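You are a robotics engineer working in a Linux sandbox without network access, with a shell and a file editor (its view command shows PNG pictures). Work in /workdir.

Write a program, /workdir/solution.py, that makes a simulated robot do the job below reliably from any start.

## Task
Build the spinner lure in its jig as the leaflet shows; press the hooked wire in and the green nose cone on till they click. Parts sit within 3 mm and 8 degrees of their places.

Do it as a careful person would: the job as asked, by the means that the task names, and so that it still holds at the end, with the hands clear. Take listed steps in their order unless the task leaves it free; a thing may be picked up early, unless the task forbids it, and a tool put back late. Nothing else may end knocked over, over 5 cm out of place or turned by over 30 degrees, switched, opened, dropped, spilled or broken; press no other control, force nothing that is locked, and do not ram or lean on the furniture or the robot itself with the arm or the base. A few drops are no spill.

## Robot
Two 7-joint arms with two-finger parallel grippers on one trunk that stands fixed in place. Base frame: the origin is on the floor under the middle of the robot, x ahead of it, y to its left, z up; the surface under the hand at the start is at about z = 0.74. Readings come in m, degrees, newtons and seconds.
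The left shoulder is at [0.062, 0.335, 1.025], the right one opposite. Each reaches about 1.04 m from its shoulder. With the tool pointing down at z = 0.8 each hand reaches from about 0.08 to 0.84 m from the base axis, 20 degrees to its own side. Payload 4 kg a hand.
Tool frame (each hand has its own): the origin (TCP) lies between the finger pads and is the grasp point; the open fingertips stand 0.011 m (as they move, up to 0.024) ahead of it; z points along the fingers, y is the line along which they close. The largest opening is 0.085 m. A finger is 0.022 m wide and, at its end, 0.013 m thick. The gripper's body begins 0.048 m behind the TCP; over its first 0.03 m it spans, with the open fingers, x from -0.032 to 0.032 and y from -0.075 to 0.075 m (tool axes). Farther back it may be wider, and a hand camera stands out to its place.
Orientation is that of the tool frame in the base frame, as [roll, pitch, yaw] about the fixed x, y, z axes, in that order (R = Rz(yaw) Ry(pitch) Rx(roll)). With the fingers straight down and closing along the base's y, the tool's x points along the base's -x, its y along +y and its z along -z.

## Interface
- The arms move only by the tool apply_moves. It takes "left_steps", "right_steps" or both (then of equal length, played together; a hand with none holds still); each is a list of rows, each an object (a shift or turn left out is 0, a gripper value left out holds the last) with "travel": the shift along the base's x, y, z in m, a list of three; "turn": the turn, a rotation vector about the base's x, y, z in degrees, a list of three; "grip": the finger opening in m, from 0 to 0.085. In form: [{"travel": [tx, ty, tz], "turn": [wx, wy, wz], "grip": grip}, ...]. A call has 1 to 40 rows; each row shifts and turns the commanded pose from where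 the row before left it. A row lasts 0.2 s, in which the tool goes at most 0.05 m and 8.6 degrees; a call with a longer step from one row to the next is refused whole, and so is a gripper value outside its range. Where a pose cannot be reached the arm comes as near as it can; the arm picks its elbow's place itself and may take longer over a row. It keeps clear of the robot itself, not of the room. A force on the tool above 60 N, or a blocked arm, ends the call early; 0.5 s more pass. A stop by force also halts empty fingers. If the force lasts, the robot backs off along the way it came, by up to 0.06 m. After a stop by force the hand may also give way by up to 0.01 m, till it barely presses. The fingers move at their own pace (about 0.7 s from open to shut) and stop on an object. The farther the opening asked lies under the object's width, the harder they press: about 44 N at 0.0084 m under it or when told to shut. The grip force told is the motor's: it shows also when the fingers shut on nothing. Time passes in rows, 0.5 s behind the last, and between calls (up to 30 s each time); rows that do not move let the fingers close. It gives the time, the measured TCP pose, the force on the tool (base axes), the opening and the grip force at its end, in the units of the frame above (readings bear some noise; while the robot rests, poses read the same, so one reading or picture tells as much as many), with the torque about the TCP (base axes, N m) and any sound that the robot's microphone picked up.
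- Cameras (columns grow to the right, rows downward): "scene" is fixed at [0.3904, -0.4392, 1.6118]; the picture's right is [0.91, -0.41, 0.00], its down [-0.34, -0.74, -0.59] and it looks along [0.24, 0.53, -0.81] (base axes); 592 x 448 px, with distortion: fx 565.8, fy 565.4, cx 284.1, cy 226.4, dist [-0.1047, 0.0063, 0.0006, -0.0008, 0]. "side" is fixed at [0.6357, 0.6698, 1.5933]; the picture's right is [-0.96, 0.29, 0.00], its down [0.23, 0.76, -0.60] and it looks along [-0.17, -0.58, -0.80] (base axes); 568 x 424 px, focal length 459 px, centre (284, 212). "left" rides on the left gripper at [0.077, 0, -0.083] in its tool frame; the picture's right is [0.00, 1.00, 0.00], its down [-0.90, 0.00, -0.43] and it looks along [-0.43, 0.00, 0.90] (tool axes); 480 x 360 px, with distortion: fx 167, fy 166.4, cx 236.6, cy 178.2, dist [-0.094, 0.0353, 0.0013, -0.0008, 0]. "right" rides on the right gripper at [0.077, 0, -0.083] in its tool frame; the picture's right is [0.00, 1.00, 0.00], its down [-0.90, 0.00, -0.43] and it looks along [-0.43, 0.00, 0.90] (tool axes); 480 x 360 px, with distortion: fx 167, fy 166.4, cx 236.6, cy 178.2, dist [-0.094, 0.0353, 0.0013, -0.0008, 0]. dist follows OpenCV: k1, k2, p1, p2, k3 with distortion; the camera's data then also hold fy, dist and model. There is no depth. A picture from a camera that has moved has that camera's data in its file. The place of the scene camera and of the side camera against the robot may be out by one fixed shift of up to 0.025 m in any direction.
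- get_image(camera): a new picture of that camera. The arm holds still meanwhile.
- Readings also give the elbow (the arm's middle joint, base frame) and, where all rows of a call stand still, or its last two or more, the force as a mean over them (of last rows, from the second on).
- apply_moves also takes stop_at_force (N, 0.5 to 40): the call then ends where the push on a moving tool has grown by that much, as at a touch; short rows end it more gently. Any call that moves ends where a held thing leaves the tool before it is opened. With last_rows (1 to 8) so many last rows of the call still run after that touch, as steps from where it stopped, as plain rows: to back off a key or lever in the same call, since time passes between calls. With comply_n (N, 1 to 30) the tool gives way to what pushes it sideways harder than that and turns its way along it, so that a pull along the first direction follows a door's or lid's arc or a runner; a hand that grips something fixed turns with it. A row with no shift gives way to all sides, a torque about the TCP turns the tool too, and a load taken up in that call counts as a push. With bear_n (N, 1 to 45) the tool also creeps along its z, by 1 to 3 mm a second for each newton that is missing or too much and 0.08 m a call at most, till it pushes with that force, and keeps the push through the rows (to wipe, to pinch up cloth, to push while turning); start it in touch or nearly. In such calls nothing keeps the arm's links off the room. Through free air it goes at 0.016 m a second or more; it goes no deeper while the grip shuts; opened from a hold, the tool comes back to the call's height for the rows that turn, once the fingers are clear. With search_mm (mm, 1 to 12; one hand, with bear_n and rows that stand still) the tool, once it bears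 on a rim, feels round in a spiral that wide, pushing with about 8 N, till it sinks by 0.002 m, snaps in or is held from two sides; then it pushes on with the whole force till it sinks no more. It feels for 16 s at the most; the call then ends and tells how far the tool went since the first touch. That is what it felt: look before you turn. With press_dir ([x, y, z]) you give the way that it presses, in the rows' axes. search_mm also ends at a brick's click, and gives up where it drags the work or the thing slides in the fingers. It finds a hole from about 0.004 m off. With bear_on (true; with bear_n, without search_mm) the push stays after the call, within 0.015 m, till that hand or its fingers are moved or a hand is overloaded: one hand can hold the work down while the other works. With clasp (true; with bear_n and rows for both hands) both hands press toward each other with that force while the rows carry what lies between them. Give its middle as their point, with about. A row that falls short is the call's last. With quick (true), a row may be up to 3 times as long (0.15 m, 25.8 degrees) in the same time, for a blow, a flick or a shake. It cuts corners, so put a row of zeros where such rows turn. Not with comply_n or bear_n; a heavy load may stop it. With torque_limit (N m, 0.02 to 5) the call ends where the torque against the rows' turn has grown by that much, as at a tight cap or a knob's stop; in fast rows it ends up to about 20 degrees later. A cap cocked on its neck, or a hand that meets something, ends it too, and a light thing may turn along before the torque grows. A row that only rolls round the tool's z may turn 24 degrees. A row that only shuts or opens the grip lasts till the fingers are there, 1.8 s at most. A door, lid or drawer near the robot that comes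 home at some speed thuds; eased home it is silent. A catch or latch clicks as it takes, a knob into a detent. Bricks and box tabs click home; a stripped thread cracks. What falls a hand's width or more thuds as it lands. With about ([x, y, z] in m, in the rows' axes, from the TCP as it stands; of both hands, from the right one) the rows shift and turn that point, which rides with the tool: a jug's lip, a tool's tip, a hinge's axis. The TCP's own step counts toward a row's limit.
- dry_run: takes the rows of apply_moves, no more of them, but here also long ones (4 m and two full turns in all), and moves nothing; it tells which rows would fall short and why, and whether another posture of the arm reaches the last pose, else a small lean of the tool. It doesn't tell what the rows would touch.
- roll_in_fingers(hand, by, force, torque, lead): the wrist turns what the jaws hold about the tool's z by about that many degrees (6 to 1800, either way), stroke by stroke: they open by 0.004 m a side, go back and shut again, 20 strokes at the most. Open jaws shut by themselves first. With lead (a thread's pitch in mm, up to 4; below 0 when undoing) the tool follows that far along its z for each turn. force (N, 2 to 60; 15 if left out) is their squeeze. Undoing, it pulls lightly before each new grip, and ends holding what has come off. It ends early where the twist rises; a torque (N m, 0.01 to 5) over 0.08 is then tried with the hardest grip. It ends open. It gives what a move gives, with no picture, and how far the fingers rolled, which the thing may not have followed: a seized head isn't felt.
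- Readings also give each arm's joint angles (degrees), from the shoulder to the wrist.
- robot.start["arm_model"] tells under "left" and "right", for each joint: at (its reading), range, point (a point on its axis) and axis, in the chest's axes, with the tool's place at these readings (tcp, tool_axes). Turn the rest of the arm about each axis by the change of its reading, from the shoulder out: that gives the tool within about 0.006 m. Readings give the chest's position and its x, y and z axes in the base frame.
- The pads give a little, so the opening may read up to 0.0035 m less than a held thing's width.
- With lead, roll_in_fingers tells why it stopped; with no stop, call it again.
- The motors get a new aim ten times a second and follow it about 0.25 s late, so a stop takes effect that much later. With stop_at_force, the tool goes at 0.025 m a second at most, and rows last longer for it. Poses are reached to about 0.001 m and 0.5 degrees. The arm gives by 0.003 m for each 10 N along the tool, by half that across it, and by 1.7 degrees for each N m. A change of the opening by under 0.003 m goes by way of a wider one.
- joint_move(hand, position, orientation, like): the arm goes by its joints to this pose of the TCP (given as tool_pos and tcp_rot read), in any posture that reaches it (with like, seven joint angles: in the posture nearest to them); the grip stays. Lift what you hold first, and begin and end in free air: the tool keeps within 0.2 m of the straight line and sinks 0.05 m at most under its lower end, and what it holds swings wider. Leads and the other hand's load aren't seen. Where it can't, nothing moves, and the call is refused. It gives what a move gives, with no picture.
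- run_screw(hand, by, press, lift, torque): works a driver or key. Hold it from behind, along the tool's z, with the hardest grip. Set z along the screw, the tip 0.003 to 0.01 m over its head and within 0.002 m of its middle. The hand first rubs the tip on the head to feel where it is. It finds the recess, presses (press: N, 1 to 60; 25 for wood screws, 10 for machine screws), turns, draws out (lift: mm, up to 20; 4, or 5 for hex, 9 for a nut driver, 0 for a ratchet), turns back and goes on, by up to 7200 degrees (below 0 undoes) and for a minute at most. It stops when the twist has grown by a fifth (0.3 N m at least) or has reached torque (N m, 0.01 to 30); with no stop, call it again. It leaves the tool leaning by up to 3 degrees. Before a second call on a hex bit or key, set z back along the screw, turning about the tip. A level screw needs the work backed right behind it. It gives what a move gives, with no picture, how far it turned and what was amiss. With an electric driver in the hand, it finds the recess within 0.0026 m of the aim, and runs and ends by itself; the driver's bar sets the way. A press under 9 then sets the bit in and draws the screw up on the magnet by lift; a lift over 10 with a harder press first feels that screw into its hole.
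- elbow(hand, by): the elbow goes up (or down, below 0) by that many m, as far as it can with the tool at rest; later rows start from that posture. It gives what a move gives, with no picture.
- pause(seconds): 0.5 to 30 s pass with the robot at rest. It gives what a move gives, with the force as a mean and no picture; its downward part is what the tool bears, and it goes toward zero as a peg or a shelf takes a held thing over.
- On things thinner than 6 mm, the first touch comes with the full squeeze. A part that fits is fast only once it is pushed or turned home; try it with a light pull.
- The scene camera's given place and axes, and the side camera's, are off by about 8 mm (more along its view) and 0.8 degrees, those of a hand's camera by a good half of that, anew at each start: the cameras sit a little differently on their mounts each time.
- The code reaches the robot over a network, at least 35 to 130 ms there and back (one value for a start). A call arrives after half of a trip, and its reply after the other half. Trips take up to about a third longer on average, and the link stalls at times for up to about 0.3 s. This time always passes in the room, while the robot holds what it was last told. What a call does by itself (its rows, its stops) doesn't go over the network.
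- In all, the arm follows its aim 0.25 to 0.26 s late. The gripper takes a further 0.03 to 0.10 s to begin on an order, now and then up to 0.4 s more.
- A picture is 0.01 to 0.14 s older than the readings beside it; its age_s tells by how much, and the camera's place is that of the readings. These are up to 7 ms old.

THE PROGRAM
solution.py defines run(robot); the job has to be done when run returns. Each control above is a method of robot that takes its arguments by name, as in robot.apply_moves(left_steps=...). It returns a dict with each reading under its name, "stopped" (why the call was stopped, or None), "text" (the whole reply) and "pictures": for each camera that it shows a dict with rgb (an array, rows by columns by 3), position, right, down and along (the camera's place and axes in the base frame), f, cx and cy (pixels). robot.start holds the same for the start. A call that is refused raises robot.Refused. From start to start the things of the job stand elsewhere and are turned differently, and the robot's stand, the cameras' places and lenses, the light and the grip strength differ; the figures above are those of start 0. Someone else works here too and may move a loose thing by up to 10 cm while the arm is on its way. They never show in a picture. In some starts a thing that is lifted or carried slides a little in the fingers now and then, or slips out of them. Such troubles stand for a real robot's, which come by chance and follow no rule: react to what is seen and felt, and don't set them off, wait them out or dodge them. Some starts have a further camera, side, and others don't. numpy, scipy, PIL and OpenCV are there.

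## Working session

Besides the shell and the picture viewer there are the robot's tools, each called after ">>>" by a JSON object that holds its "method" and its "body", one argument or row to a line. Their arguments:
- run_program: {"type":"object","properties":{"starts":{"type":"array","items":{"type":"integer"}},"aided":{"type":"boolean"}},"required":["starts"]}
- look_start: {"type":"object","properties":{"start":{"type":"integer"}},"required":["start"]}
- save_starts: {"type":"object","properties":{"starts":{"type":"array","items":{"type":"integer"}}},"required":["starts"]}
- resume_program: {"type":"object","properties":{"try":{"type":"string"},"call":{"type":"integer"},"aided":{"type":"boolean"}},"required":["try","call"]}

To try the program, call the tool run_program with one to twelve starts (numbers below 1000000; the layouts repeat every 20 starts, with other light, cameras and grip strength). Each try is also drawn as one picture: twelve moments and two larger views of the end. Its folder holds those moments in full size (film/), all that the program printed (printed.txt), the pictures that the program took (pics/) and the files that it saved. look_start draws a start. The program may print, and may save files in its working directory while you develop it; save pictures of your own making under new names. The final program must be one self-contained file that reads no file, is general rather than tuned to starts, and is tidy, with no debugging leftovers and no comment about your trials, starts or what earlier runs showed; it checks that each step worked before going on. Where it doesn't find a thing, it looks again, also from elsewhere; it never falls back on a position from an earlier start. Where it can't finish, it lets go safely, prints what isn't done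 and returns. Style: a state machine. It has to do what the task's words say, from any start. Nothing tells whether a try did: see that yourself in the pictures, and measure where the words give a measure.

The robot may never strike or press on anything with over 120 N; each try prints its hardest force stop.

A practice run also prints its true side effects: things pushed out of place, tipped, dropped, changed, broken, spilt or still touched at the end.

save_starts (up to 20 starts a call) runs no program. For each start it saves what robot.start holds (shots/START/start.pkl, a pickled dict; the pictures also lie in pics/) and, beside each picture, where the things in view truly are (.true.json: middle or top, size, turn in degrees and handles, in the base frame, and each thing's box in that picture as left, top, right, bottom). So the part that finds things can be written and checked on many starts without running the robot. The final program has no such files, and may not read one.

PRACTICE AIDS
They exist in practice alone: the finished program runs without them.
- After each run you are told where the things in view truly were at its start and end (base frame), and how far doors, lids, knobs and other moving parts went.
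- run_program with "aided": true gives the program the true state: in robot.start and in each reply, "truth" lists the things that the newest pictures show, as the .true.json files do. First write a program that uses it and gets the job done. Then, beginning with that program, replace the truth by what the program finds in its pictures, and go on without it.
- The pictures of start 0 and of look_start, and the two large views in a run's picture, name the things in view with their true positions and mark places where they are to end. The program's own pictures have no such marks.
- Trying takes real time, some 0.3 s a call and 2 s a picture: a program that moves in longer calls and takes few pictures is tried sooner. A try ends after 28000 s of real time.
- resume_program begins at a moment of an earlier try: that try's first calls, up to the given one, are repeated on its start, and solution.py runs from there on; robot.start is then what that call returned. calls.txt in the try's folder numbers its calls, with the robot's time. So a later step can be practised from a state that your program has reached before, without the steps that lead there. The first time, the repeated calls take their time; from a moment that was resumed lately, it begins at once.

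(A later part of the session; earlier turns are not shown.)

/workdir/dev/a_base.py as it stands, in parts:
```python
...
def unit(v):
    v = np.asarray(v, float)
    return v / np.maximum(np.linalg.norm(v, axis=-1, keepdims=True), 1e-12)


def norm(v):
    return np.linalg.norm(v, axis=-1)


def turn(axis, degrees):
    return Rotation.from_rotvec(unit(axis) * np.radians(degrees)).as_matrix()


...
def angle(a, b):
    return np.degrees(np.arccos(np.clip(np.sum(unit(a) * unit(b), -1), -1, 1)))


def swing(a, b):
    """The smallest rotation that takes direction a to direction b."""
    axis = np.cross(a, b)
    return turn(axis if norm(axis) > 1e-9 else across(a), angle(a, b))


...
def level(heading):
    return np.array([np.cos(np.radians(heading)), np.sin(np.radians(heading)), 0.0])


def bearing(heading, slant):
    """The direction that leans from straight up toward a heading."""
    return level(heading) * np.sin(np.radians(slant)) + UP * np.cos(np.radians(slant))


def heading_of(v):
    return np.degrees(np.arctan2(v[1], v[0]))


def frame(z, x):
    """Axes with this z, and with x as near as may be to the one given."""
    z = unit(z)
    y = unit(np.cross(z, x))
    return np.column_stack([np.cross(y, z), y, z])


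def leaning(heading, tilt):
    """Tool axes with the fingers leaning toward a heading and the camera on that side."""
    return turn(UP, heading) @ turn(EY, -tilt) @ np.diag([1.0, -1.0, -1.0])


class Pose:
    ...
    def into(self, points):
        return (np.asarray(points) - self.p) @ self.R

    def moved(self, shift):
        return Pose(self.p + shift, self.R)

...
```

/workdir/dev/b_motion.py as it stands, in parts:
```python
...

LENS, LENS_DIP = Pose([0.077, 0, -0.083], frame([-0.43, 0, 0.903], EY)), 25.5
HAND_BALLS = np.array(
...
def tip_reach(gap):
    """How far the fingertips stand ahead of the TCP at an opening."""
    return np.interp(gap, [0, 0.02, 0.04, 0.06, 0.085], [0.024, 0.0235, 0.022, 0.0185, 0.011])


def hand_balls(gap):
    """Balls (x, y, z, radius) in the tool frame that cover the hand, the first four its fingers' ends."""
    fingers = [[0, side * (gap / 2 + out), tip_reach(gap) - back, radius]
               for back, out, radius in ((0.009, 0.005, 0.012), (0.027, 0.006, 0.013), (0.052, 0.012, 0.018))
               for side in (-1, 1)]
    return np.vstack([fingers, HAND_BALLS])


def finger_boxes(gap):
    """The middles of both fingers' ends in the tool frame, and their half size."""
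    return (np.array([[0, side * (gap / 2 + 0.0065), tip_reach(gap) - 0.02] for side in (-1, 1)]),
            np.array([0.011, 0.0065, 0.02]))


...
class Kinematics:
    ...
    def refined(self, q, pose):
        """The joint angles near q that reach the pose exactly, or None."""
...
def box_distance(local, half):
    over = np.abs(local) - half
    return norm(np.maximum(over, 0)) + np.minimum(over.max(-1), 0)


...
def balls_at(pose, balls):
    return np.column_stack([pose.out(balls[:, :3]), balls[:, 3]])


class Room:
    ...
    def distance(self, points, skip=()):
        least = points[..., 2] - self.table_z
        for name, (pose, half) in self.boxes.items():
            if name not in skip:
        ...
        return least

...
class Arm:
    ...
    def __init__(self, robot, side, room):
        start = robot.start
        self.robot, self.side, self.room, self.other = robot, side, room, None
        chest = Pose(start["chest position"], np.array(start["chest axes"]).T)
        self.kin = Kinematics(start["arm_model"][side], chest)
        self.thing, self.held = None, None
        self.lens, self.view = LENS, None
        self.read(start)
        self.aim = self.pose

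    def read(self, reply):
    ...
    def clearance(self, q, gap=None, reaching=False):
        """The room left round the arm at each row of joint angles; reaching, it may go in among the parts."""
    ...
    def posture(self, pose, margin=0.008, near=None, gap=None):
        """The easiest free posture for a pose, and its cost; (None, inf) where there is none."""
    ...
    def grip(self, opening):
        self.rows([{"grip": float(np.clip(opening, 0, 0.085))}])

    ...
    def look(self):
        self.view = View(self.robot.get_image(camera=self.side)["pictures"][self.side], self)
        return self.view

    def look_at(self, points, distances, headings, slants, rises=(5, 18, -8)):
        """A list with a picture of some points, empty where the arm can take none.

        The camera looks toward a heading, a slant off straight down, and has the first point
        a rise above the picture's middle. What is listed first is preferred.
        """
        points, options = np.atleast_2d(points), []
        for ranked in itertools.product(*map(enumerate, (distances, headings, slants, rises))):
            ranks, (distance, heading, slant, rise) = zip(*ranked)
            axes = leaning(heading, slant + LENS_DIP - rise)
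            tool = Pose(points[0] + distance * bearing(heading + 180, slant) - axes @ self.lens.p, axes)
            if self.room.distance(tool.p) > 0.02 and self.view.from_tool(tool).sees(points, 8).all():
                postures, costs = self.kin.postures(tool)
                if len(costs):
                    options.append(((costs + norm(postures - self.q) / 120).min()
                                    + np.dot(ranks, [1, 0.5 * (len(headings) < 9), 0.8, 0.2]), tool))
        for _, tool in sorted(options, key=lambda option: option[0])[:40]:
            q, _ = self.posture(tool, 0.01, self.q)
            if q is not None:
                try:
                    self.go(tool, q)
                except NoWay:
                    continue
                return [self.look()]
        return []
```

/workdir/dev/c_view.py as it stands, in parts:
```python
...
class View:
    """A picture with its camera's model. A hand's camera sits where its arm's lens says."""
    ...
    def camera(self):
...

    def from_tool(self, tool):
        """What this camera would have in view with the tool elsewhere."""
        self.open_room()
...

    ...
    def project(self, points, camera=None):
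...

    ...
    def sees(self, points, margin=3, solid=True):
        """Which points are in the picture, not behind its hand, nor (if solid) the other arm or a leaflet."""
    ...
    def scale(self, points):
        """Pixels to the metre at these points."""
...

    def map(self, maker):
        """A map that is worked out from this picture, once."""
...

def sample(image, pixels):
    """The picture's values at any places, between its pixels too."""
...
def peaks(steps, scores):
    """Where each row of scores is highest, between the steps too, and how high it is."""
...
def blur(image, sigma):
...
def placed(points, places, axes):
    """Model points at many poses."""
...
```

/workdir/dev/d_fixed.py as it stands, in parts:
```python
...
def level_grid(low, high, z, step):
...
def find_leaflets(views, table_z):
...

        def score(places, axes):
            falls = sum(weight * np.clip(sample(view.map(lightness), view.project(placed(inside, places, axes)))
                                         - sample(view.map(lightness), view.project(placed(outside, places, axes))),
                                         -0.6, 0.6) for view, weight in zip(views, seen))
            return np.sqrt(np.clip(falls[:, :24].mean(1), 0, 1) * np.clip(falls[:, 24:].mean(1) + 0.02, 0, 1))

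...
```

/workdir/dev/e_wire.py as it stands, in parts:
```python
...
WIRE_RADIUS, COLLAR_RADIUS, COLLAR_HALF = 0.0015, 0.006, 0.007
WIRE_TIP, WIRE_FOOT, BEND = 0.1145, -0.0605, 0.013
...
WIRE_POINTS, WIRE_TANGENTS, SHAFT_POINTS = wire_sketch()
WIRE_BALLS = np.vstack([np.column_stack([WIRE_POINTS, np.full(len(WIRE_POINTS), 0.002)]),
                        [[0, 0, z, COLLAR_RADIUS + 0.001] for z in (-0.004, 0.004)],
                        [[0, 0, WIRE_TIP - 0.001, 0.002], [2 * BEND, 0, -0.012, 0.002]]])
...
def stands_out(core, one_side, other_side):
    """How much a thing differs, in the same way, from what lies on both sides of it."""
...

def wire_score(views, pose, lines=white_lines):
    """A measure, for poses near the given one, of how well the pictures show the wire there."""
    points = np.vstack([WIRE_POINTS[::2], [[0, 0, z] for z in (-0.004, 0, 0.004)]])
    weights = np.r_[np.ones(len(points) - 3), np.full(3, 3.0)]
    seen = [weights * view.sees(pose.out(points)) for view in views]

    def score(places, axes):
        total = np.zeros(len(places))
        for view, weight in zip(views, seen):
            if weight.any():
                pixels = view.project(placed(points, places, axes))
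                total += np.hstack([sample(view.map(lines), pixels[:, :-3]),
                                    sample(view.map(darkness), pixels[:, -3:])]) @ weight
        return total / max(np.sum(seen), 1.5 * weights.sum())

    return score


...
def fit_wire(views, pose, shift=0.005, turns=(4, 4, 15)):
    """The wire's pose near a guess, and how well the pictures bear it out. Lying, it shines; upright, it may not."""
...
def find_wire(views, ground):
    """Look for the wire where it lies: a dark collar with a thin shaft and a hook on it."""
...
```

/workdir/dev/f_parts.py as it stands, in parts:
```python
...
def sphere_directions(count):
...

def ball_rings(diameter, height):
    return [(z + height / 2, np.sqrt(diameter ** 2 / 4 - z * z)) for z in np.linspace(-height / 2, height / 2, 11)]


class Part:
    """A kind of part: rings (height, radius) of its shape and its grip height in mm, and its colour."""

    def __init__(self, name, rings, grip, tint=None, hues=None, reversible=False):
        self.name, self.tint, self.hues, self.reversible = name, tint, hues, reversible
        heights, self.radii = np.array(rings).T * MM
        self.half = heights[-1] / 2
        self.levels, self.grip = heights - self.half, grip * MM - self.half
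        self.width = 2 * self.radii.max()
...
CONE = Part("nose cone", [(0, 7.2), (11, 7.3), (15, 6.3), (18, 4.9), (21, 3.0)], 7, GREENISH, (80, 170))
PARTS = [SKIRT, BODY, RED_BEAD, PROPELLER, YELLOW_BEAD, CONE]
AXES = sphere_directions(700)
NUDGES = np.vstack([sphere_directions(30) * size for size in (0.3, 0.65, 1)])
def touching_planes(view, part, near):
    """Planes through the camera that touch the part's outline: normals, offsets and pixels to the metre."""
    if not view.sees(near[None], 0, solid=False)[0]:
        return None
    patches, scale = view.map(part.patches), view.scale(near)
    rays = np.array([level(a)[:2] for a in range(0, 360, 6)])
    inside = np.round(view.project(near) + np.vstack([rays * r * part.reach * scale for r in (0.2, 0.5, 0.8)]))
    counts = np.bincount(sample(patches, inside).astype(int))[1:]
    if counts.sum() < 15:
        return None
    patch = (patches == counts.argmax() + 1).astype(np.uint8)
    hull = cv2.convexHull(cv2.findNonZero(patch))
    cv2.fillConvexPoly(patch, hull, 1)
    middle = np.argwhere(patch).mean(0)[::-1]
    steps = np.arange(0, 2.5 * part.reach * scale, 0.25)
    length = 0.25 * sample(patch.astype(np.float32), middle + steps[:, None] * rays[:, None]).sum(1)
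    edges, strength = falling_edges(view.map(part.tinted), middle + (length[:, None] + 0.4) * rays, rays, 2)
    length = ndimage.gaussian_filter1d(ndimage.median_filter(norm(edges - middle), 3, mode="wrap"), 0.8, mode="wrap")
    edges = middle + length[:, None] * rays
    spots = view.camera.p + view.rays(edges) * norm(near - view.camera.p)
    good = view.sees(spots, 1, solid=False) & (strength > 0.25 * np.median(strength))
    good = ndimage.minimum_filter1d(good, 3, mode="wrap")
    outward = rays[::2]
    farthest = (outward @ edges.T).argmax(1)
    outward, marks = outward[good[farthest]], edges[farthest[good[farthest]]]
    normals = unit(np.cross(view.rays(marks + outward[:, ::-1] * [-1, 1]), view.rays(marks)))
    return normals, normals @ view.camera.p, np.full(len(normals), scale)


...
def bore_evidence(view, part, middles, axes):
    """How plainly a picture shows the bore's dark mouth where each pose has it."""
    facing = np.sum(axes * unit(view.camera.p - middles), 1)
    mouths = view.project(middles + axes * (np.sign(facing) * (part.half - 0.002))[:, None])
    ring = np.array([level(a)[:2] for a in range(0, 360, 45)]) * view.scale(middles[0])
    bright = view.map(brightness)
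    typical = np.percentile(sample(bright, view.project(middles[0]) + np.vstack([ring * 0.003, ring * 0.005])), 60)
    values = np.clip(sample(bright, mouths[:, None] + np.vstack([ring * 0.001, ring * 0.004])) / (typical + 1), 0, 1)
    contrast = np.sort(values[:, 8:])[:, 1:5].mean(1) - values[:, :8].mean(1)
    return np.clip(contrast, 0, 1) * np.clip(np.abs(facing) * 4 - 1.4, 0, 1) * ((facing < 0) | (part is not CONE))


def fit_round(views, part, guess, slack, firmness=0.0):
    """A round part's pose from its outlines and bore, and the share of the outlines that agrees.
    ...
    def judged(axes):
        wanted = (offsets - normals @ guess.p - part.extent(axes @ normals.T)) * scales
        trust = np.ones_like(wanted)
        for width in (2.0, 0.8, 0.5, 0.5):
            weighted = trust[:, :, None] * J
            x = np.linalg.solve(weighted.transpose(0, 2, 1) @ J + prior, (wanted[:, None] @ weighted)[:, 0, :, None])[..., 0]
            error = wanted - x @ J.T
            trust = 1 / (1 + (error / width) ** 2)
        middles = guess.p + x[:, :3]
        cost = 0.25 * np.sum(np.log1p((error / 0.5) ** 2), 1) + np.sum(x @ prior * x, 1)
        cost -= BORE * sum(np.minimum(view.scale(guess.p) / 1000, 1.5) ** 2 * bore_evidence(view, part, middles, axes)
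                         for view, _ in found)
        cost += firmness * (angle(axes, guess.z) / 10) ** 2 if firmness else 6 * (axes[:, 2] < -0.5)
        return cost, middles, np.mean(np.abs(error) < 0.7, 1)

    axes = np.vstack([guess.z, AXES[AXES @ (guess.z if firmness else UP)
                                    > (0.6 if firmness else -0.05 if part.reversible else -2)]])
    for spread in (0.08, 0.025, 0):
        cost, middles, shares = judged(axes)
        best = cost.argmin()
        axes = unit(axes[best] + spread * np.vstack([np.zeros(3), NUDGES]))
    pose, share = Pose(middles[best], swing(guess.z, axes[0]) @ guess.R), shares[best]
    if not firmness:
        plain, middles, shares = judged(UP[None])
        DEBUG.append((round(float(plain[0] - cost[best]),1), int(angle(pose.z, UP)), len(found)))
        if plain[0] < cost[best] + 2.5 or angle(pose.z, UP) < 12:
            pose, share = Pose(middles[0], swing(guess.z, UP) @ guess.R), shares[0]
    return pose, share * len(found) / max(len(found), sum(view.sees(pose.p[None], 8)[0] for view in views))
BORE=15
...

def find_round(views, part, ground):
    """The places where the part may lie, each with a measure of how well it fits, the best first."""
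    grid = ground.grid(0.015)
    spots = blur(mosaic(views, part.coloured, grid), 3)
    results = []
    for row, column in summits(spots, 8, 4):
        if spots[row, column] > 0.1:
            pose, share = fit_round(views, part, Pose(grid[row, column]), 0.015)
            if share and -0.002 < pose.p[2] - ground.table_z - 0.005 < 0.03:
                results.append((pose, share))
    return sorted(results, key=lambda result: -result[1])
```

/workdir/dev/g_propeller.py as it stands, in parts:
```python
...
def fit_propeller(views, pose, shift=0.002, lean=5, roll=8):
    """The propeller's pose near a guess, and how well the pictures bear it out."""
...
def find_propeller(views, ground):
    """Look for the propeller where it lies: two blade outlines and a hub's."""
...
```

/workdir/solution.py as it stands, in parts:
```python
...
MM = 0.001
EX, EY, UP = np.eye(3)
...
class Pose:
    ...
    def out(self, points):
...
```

```bash
cd /workdir/dev; python3 - <<'E'
s=open('b_motion.py').read()
s=s.replace("self.lens, self.view = LENS, None","self.lens, self.open_view = LENS, None")
s=s.replace('''        self.view = View(self.robot.get_image(camera=self.side)["pictures"][self.side], self)
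        return self.view
''','''        view = View(self.robot.get_image(camera=self.side)["pictures"][self.side], self)
        if self.open_view is None:
            self.open_view = view
        return view
''')
s=s.replace("self.view.from_tool(tool)","self.open_view.from_tool(tool)")
s=s.replace('''        points, options = np.atleast_2d(points), []
''','''        if self.gap < WIDEST - 0.004:
            self.grip(WIDEST)
        points, options = np.atleast_2d(points), []
''')
s=s.replace("np.clip(opening, 0, 0.085)","np.clip(opening, 0, WIDEST)").replace("LENS, LENS_DIP =","WIDEST = 0.085\nLENS, LENS_DIP =")
open('b_motion.py','w').write(s)

# ---------------- wire
s=open('e_wire.py').read()
old=s[s.index("def wire_score"):s.index("    def score(places, axes):")]
s=s.replace(old,'''def wire_score(views, pose, lines=white_lines):
    """A measure, for poses near the given one, of how well the pictures show the wire there."""
    points = np.vstack([WIRE_POINTS[::2], [[0, 0, z] for z in (-0.004, 0, 0.004)]])
    weights = np.r_[np.ones(len(points) - 3), np.full(3, 3.0)]
    seen = [weights * view.sees(pose.out(points)) for view in views]

''')
s=s.replace("max(np.sum(seen), 1.5 * weights.sum())","max(np.sum(seen), min(1.5, 0.35 * len(views) ** 2) * weights.sum())")
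s+='''def shaft_offset(view, wire, lowest):
    """Where a picture shows the standing wire's bare shaft: a level direction, the offset along it, and a weight."""
    points = wire.out(np.outer(np.arange(max(lowest, WIRE_TIP - 0.04), WIRE_TIP - 0.0015, 0.001), UP))
    sideways = unit(np.cross(wire.z, view.camera.p - points[0]))
    points = points[view.sees(points, 4)]
    if len(points) < 3:
        return sideways, 0.0, 0.0
    steps = np.arange(-6, 6.01, 0.25) * MM
    beside = WIRE_RADIUS + 1.3 / view.scale(points[0])

    def band(offset):
        return sample(view.rgb, view.project(points[:, None] + (steps[:, None] + offset) * sideways))

    sides = band(-beside), band(beside)
    plain = np.minimum(np.mean([stands_out(band(k * MM), *sides) for k in (-0.8, 0, 0.8)], 0), 0.3).mean(0)
    offsets, strength = peaks(steps, (ndimage.gaussian_filter1d(plain, 1.5) * np.exp(-(steps / 0.008) ** 2))[None])
    return sideways, offsets[0], float(np.clip(strength[0] / 0.04 - 0.5, 0, 1))


def fit_shaft(views, wire, lowest):
    """The standing wire, shifted to where the pictures show its shaft above a height in its frame."""
    ways, offsets, weights = (np.array(a) for a in zip(*(shaft_offset(view, wire, lowest) for view in views)))
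    weighted = ways.T * weights
    return wire.moved(np.linalg.solve(weighted @ ways + 0.05 * np.eye(3), weighted @ offsets)), weights.sum()


'''
open('e_wire.py','w').write(s)

# ---------------- round parts
s=open('f_parts.py').read()
old=s[s.index("class Part:"):s.index("AXES = sphere_directions(700)")]
s=s.replace(old,"")
old=s[s.index("def ball_rings"):s.index("AXES = sphere_directions(700)")]
s=s.replace(old,"")
s=s.replace("good = view.sees(spots, 1, solid=False) &","good = view.sees(spots, 1) &")
s=s.replace("return np.clip(contrast, 0, 1) * np.clip(np.abs(facing) * 4 - 1.4, 0, 1) * ((facing < 0) | (part is not CONE))",
 "shown = np.clip(np.abs(facing) * 4 - 1.4, 0, 1) * ((facing < 0) | part.bored_through)\n    return (np.clip(contrast, 0, 1) - 0.08) * shown")
s=s.replace("cost -= BORE * sum(","cost -= 15 * sum(")
old=s[s.index("    if not firmness:\n        plain"):s.index("def find_round")]
s=s.replace(old,'''    likeliest = guess.z if firmness else UP
    plain, middles, shares = judged(likeliest[None])
    if plain[0] < cost[best] + 2.5 or angle(pose.z, likeliest) < (5 if firmness else 12):
        pose, share = Pose(middles[0], swing(guess.z, likeliest) @ guess.R), shares[0]
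    return pose, share * len(found) / max(len(found), sum(view.sees(pose.p[None], 8)[0] for view in views))


''')
s+='''def pale_on_green(rgb):
    return rgb[..., 0] / (rgb[..., 1] + 10)


def fit_eye(views, pose, half):
    """A cone's pose with x in the plane of its eye, from the pictures that look along the cone."""
    above = [view for view in views if angle(view.camera.p - pose.p, pose.z) < 28 and view.sees(pose.p[None], 0)[0]]
    if not above:
        return pose
    ring = np.array([0.003 * bearing(0, slant) + (half + 0.003) * UP for slant in np.linspace(-90, 90, 9)])
    points, weights = np.vstack([ring, ring + 0.002 * EY, ring - 0.002 * EY]), np.repeat([1, -0.5, -0.5], len(ring))
    places = pose.out(level_grid((-0.0012, -0.0012), (0.0013, 0.0013), 0, 0.0003).reshape(-1, 3))

    def score(axes):
        spots = placed(points, places, axes[None])
        return sum(view.scale(pose.p) ** 3 * sample(view.map(pale_on_green), view.project(spots)) @ weights
                   for view in above).max()

    turns = [pose.R @ turn(UP, heading) for heading in range(-90, 90)]
    return Pose(pose.p, turns[ndimage.gaussian_filter1d([score(axes) for axes in turns], 8, mode="wrap").argmax()])


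'''
open('f_parts.py','w').write(s)
E
cat > k_grasp.py <<'E'
# --------------------------------------------------------------------- grasps

def finger_points(gap):
    """Points in the tool frame on the ends of both fingers."""
    return np.array([[x, side * (gap / 2 + y), tip_reach(gap) - z] for side in (-1, 1)
                     for x in (-0.011, -0.004, 0.004, 0.011)
                     for y, z in ((0, 0), (0.005, 0), (0.01, 0), (0.013, 0.004), (0.013, 0.02), (0, 0.02), (0.016, 0.035))])


def hand_room(pose, gaps, balls):
    """How far the hand stays from some balls, at these openings."""
    if len(balls) == 0:
        return np.inf
    local, least = pose.into(balls[:, :3])[:, None], np.inf
    for gap in gaps:
        middles, half = finger_boxes(gap)
        rest = hand_balls(gap)[4:]
        distances = np.hstack([box_distance(local - middles, half), norm(local - rest[:, :3]) - rest[:, 3]])
        least = min(least, (distances.min(1) - balls[:, 3]).min())
    return least


class Grasp:
    """A way to take a thing: the tool's pose, the opening to come with and the width that is gripped."""

    def __init__(self, pose, opening, width, cost):
        self.pose, self.opening, self.width, self.cost = pose, opening, width, cost
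        self.above, self.q = pose.moved(0.05 * UP), None


def pinch(room, others, point, axes, width, deepest, cost=0.0, corner=False):
    """A list with the best grasp of a point with these tool axes, empty where the fingers have no room.

    The point comes as deep between the pads as the ground allows: from their ends or, for a
    leaning tool, from their lower corners. others are balls that the hand should keep clear of.
    """
    grasps = []
    for spare in (0.016, 0.011, 0.007):
        gaps = np.linspace(width, width + spare, 3)
        depths = np.arange(deepest, 0.0012, -0.0004)
        places = point - np.column_stack([(depths - 0.011) * corner, 0 * depths, tip_reach(width) - depths]) @ axes.T
        fingers = np.vstack([finger_points(gap) for gap in gaps]) @ axes.T
        clear = room.distance(places[:, None] + fingers, ("parts",)).min(1) > 0.8 * MM
        if clear.any():
            pose, depth = Pose(places[clear.argmax()], axes), depths[clear.argmax()]
            free = min(hand_room(pose, gaps, others), 0.004)
            grasps.append(Grasp(pose, width + spare, width, cost + 10 * np.clip(1 - depth / 0.0045, 0, 1) ** 2
                                + 6 * (1 - free / 0.004) ** 2 + 120 * (0.016 - spare)))
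    return sorted(grasps, key=lambda grasp: grasp.cost)[:1]


def reachable(arm, grasps, limit, onward=lambda grasp: 0.0):
    """The cheapest grasp that the arm reaches, or None; onward tells the cost of what has to follow it."""
    best, least = None, np.inf
    for grasp in sorted(grasps, key=lambda grasp: grasp.cost):
        if grasp.cost > min(least - 0.3, limit):
            break
        grasp.q, cost = arm.posture(grasp.above, 0.002, gap=grasp.opening)
        if grasp.q is None or grasp.cost + cost > least:
            continue
        low = arm.kin.refined(grasp.q, grasp.pose)
        if low is None or arm.clearance(low, grasp.opening, reaching=True)[0] < 0.001:
            continue
        cost += grasp.cost + onward(grasp)
        if cost < least:
            best, least = grasp, cost
    return best


E
cat > l_things.py <<'E'
# ------------------------------------------------------------ the lure's things
# Each can be found in pictures, fitted near a guess (lying or held), and grasped.

ALL_ROUND = range(-180, 180, 20)


class Wire:
    name, balls = "hooked wire", WIRE_BALLS

    def find(self, views, ground):
        pose, score = find_wire(views, ground)
        return pose if score > 0.35 else None

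    def inspect(self, arm, guess):
        """Close pictures of the thing where it lies."""
        points = guess.out([[0.005, 0, 0.02], [0, 0, WIRE_TIP], [BEND, 0, WIRE_FOOT], [2 * BEND, 0, 0]])
        along = heading_of(guess.z)
        views = arm.look_at(points, (0.16, 0.2), ALL_ROUND, (0, 15))
        return views + arm.look_at(points, (0.17, 0.21), [along + side + off for off in (0, -25, 25) for side in (90, -90)],
                                   (40, 30))

    def fit(self, views, guess):
        pose, score = fit_wire(views, guess, 0.003, (2, 2, 8))
        return pose if score > 0.4 else None

    def fit_held(self, views, guess):
        pose, score = fit_wire(views, guess, 0.003, (2, 2, 6))
        return pose if score > 0.3 else None

    def grasps(self, room, pose, others):
        """Grasps from above on the collar or the shaft."""
        down = unit(-UP + pose.z * pose.z[2])
        hook = balls_at(pose, WIRE_BALLS[WIRE_BALLS[:, 0] > 0.004] - [0, 0, 0, 0.002])
        return [grasp for along in (0.005, 0.022, -0.022, 0.03, 0.04, 0.05, 0.06) for way in (1, -1)
                for grasp in pinch(room, np.vstack([others, hook]), pose.out([0, 0, along]), frame(down, way * pose.z),
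                                   2 * (COLLAR_RADIUS if abs(along) < 0.015 else WIRE_RADIUS), 0.008, 15 * abs(along))]

    rough_grasps = grasps


class Part:
    """A part that is threaded on: rings (height, radius) of its shape and its grip height in mm, and its colour."""

    reversible, keyed, bored_through = False, False, True

    def __init__(self, name, rings, grip, tint=None, hues=None):
        self.name, self.tint, self.hues = name, tint, hues
        heights, self.radii = np.array(rings).T * MM
        self.half = heights[-1] / 2
        self.levels, self.grip = heights - self.half, grip * MM - self.half
        self.width = 2 * self.radii.max()
        self.reach = np.hypot(self.levels, self.radii).max()
        self.balls = np.array([[*level(a)[:2] * (r - 0.004), np.clip(z, 0.003 - self.half, self.half - 0.003), 0.004]
                               for z in np.linspace(-self.half, self.half, 5) for a in range(0, 360, 36)
                               for r in [np.interp(z * 0.85, self.levels, self.radii)]])

    def tinted(self, rgb):
        """Above 0 where the picture has this part's colour."""
        return rgb @ np.array(self.tint, np.float32)

    def coloured(self, rgb):
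        smooth = blur(rgb, 0.6)
        hue = (cv2.cvtColor(smooth, cv2.COLOR_RGB2HSV)[..., 0] + 60) % 360 - 60
        return (self.tinted(smooth) > 1.5) & (hue > self.hues[0]) & (hue < self.hues[1])

    def patches(self, rgb):
        mask = cv2.morphologyEx(self.coloured(rgb).astype(np.uint8), cv2.MORPH_CLOSE, np.ones((3, 3)))
        return ndimage.label(ndimage.binary_fill_holes(mask))[0]

    def extent(self, slopes):
        """How far the part reaches along directions whose parts along its bore are given."""
        slopes = np.asarray(slopes)[..., None]
        return (self.levels * slopes + self.radii * np.sqrt(np.clip(1 - slopes ** 2, 0, 1))).max(-1)

    def find(self, views, ground):
        rivals = [part for part in PARTS if part.tint == self.tint == YELLOWISH and part is not self]
        return next((pose for pose, share in find_round(views, self, ground)
                     if share > 0.5 and all(fit_round(views, rival, pose, 0.01)[1] < share for rival in rivals)), None)

    def inspect(self, arm, guess):
        views = arm.look_at(guess.p, (0.14, 0.17), ALL_ROUND, (38, 28))
        views += arm.look_at(guess.p, (0.105, 0.125, 0.15, 0.18), ALL_ROUND, (0, 12), (32, 20, 5))
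        pose = self.fit(views, guess)
        if pose is not None and angle(pose.z, UP) > 12:
            ways = (180, 0) if abs(pose.z[2]) < 0.4 else (180 * (pose.z[2] > 0),)
            views += arm.look_at(pose.p, (0.14, 0.17),
                                 [heading_of(pose.z) + way + off for off in (0, -30, 30) for way in ways], (42, 28))
        return views

    def fit(self, views, guess):
        pose, share = fit_round(views, self, guess, 0.004)
        return pose if share > 0.65 else None

    def fit_held(self, views, guess):
        pose, share = fit_round(views, self, guess, np.array([0.003, 0.003, 0.001]), 1)
        return pose if share > 0.5 else None

    def holds(self):
        """Headings in the part's frame from which the fingers may come, with the width and a cost for each."""
        return [(heading, self.width, 0) for heading in range(0, 360, 15)]

    def grasps(self, room, pose, others):
        """Grasps from which the part can be threaded: the fingers lean against its bore and end above its foot."""
        grasps = []
        for end in [pose, pose @ Pose([0, 0, 0], turn(EX, 180))][:1 + self.reversible]:
            for (heading, width, cost), tilt in itertools.product(self.holds(), (38, 50, 62)):
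                axes = end.R @ leaning(heading, tilt)
                if axes[2, 2] < -0.4 and abs(axes[2, 1]) < 0.45:
                    deepest = min((self.grip + self.half - 0.0009) / bearing(0, tilt).sum(), 0.008)
                    grasps += pinch(room, others, end.out([0, 0, self.grip]), axes, width, deepest,
                                    cost + (tilt - 38) / 12 + 6 * abs(axes[2, 1]), corner=True)
        return grasps

    def rough_grasps(self, room, pose, others):
        """Grasps that do to carry the part to a better place."""
        return [grasp for heading in range(0, 360, 15) for tilt in (0, 25)
                for slope in [level(heading + 90) @ pose.z]
                for grasp in pinch(room, others, pose.p, leaning(heading, tilt),
                                   self.extent(slope) + self.extent(-slope), 0.008, 8 * abs(slope), corner=tilt > 0)]


class Bead(Part):
    reversible = True

    def __init__(self, name, diameter, height, tint, hues):
        rings = [(z + height / 2, np.sqrt(diameter ** 2 / 4 - z * z)) for z in np.linspace(-height / 2, height / 2, 11)]
        super().__init__(name, rings, height / 2, tint, hues)


class Cone(Part):
    keyed, bored_through = True, False

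    def fit(self, views, guess):
        pose = super().fit(views, guess)
        return pose and fit_eye(views, pose, self.half)


class Propeller(Part):
    reversible, keyed = True, True

    def __init__(self):
        super().__init__("propeller", [(0, HUB_RADIUS / MM), (2 * HUB_HALF / MM, HUB_RADIUS / MM)], HUB_HALF / MM)
        self.balls = np.vstack([self.balls, np.column_stack([BLADE_POINTS, np.full(len(BLADE_POINTS), 0.001)])])

    def find(self, views, ground):
        pose, score = find_propeller(views, ground)
        return pose if score > 0.28 else None

    def fit(self, views, guess):
        pose, score = max((fit_propeller(views, guess @ Pose([0, 0, 0], turn(EX, roll))) for roll in (0, -20, 20)),
                          key=lambda result: result[1])
        if angle(pose.z, UP) < 11:
            pose = Pose(pose.p, swing(pose.z, UP) @ pose.R)
        return pose if score > 0.33 else None

    def fit_held(self, views, guess):
        pose, score = fit_propeller(views, guess, np.array([0.002, 0.001, 0.0007]), 3, 3)
        if angle(pose.z, guess.z) < 8:
            pose = Pose(pose.p, swing(pose.z, guess.z) @ pose.R)
        return pose if score > 0.22 else None

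    def holds(self):
        return [(0, self.width, 0), (180, self.width, 0), (90, 2 * BLADE_TIP, 2), (270, 2 * BLADE_TIP, 2)]

    def rough_grasps(self, room, pose, others):
        """Grasps across a blade, the steeper the better."""
        grasps = []
        for side in (-1, 1):
            slope = abs((pose.R @ turn(EX, side * BLADE_PITCH))[2, 1])
            for way in (0, 180):
                grasps += pinch(room, others, pose.out([side * 0.021, 0, 0]), leaning(heading_of(pose.x) + way, 0),
                                0.002 + 0.016 * np.sqrt(1 - slope ** 2), 0.008, 2 - 2 * slope)
        return grasps


REDDISH, YELLOWISH, GREENISH = (0.8, -1.25, 0), (0.2, 0.27, -1), (-0.85, 1, -0.4)
WIRE = Wire()
PARTS = [
    Part("orange skirt", [(0, 13.2), (3, 13.2), (10, 11.8), (18, 9.6), (26, 7.2)], 7, REDDISH, (12, 31)),
    Part("brass body", [(0, 7.6), (4, 8.9), (9, 9.4), (15, 9.1), (22, 7.9), (28, 6.0)], 11, YELLOWISH, (29, 65)),
    Bead("red bead", 18, 15, REDDISH, (-25, 12)),
    Propeller(),
    Bead("yellow bead", 16, 13, YELLOWISH, (33, 65)),
    Cone("nose cone", [(0, 7.2), (11, 7.3), (15, 6.3), (18, 4.9), (21, 3.0)], 7, GREENISH, (80, 170)),
]


E
sed -n '/^class Ground/,$p' d_fixed.py
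```

```text
class Ground:
    """The stretch of table round the parts board and the jig, where loose parts may lie."""

    def __init__(self, board, table_z):
        self.board, self.table_z = board, table_z

    def grid(self, height, step=0.002):
        return level_grid(self.board.p[:2] - [0.27, 0.33], self.board.p[:2] + 0.3, self.table_z + height, step)

    def height(self, points):
        on_board = np.all(np.abs(self.board.into(points)[..., :2]) < BOARD_SIZE[:2] / 2, -1)
        return self.table_z + BOARD_SIZE[2] * on_board
```

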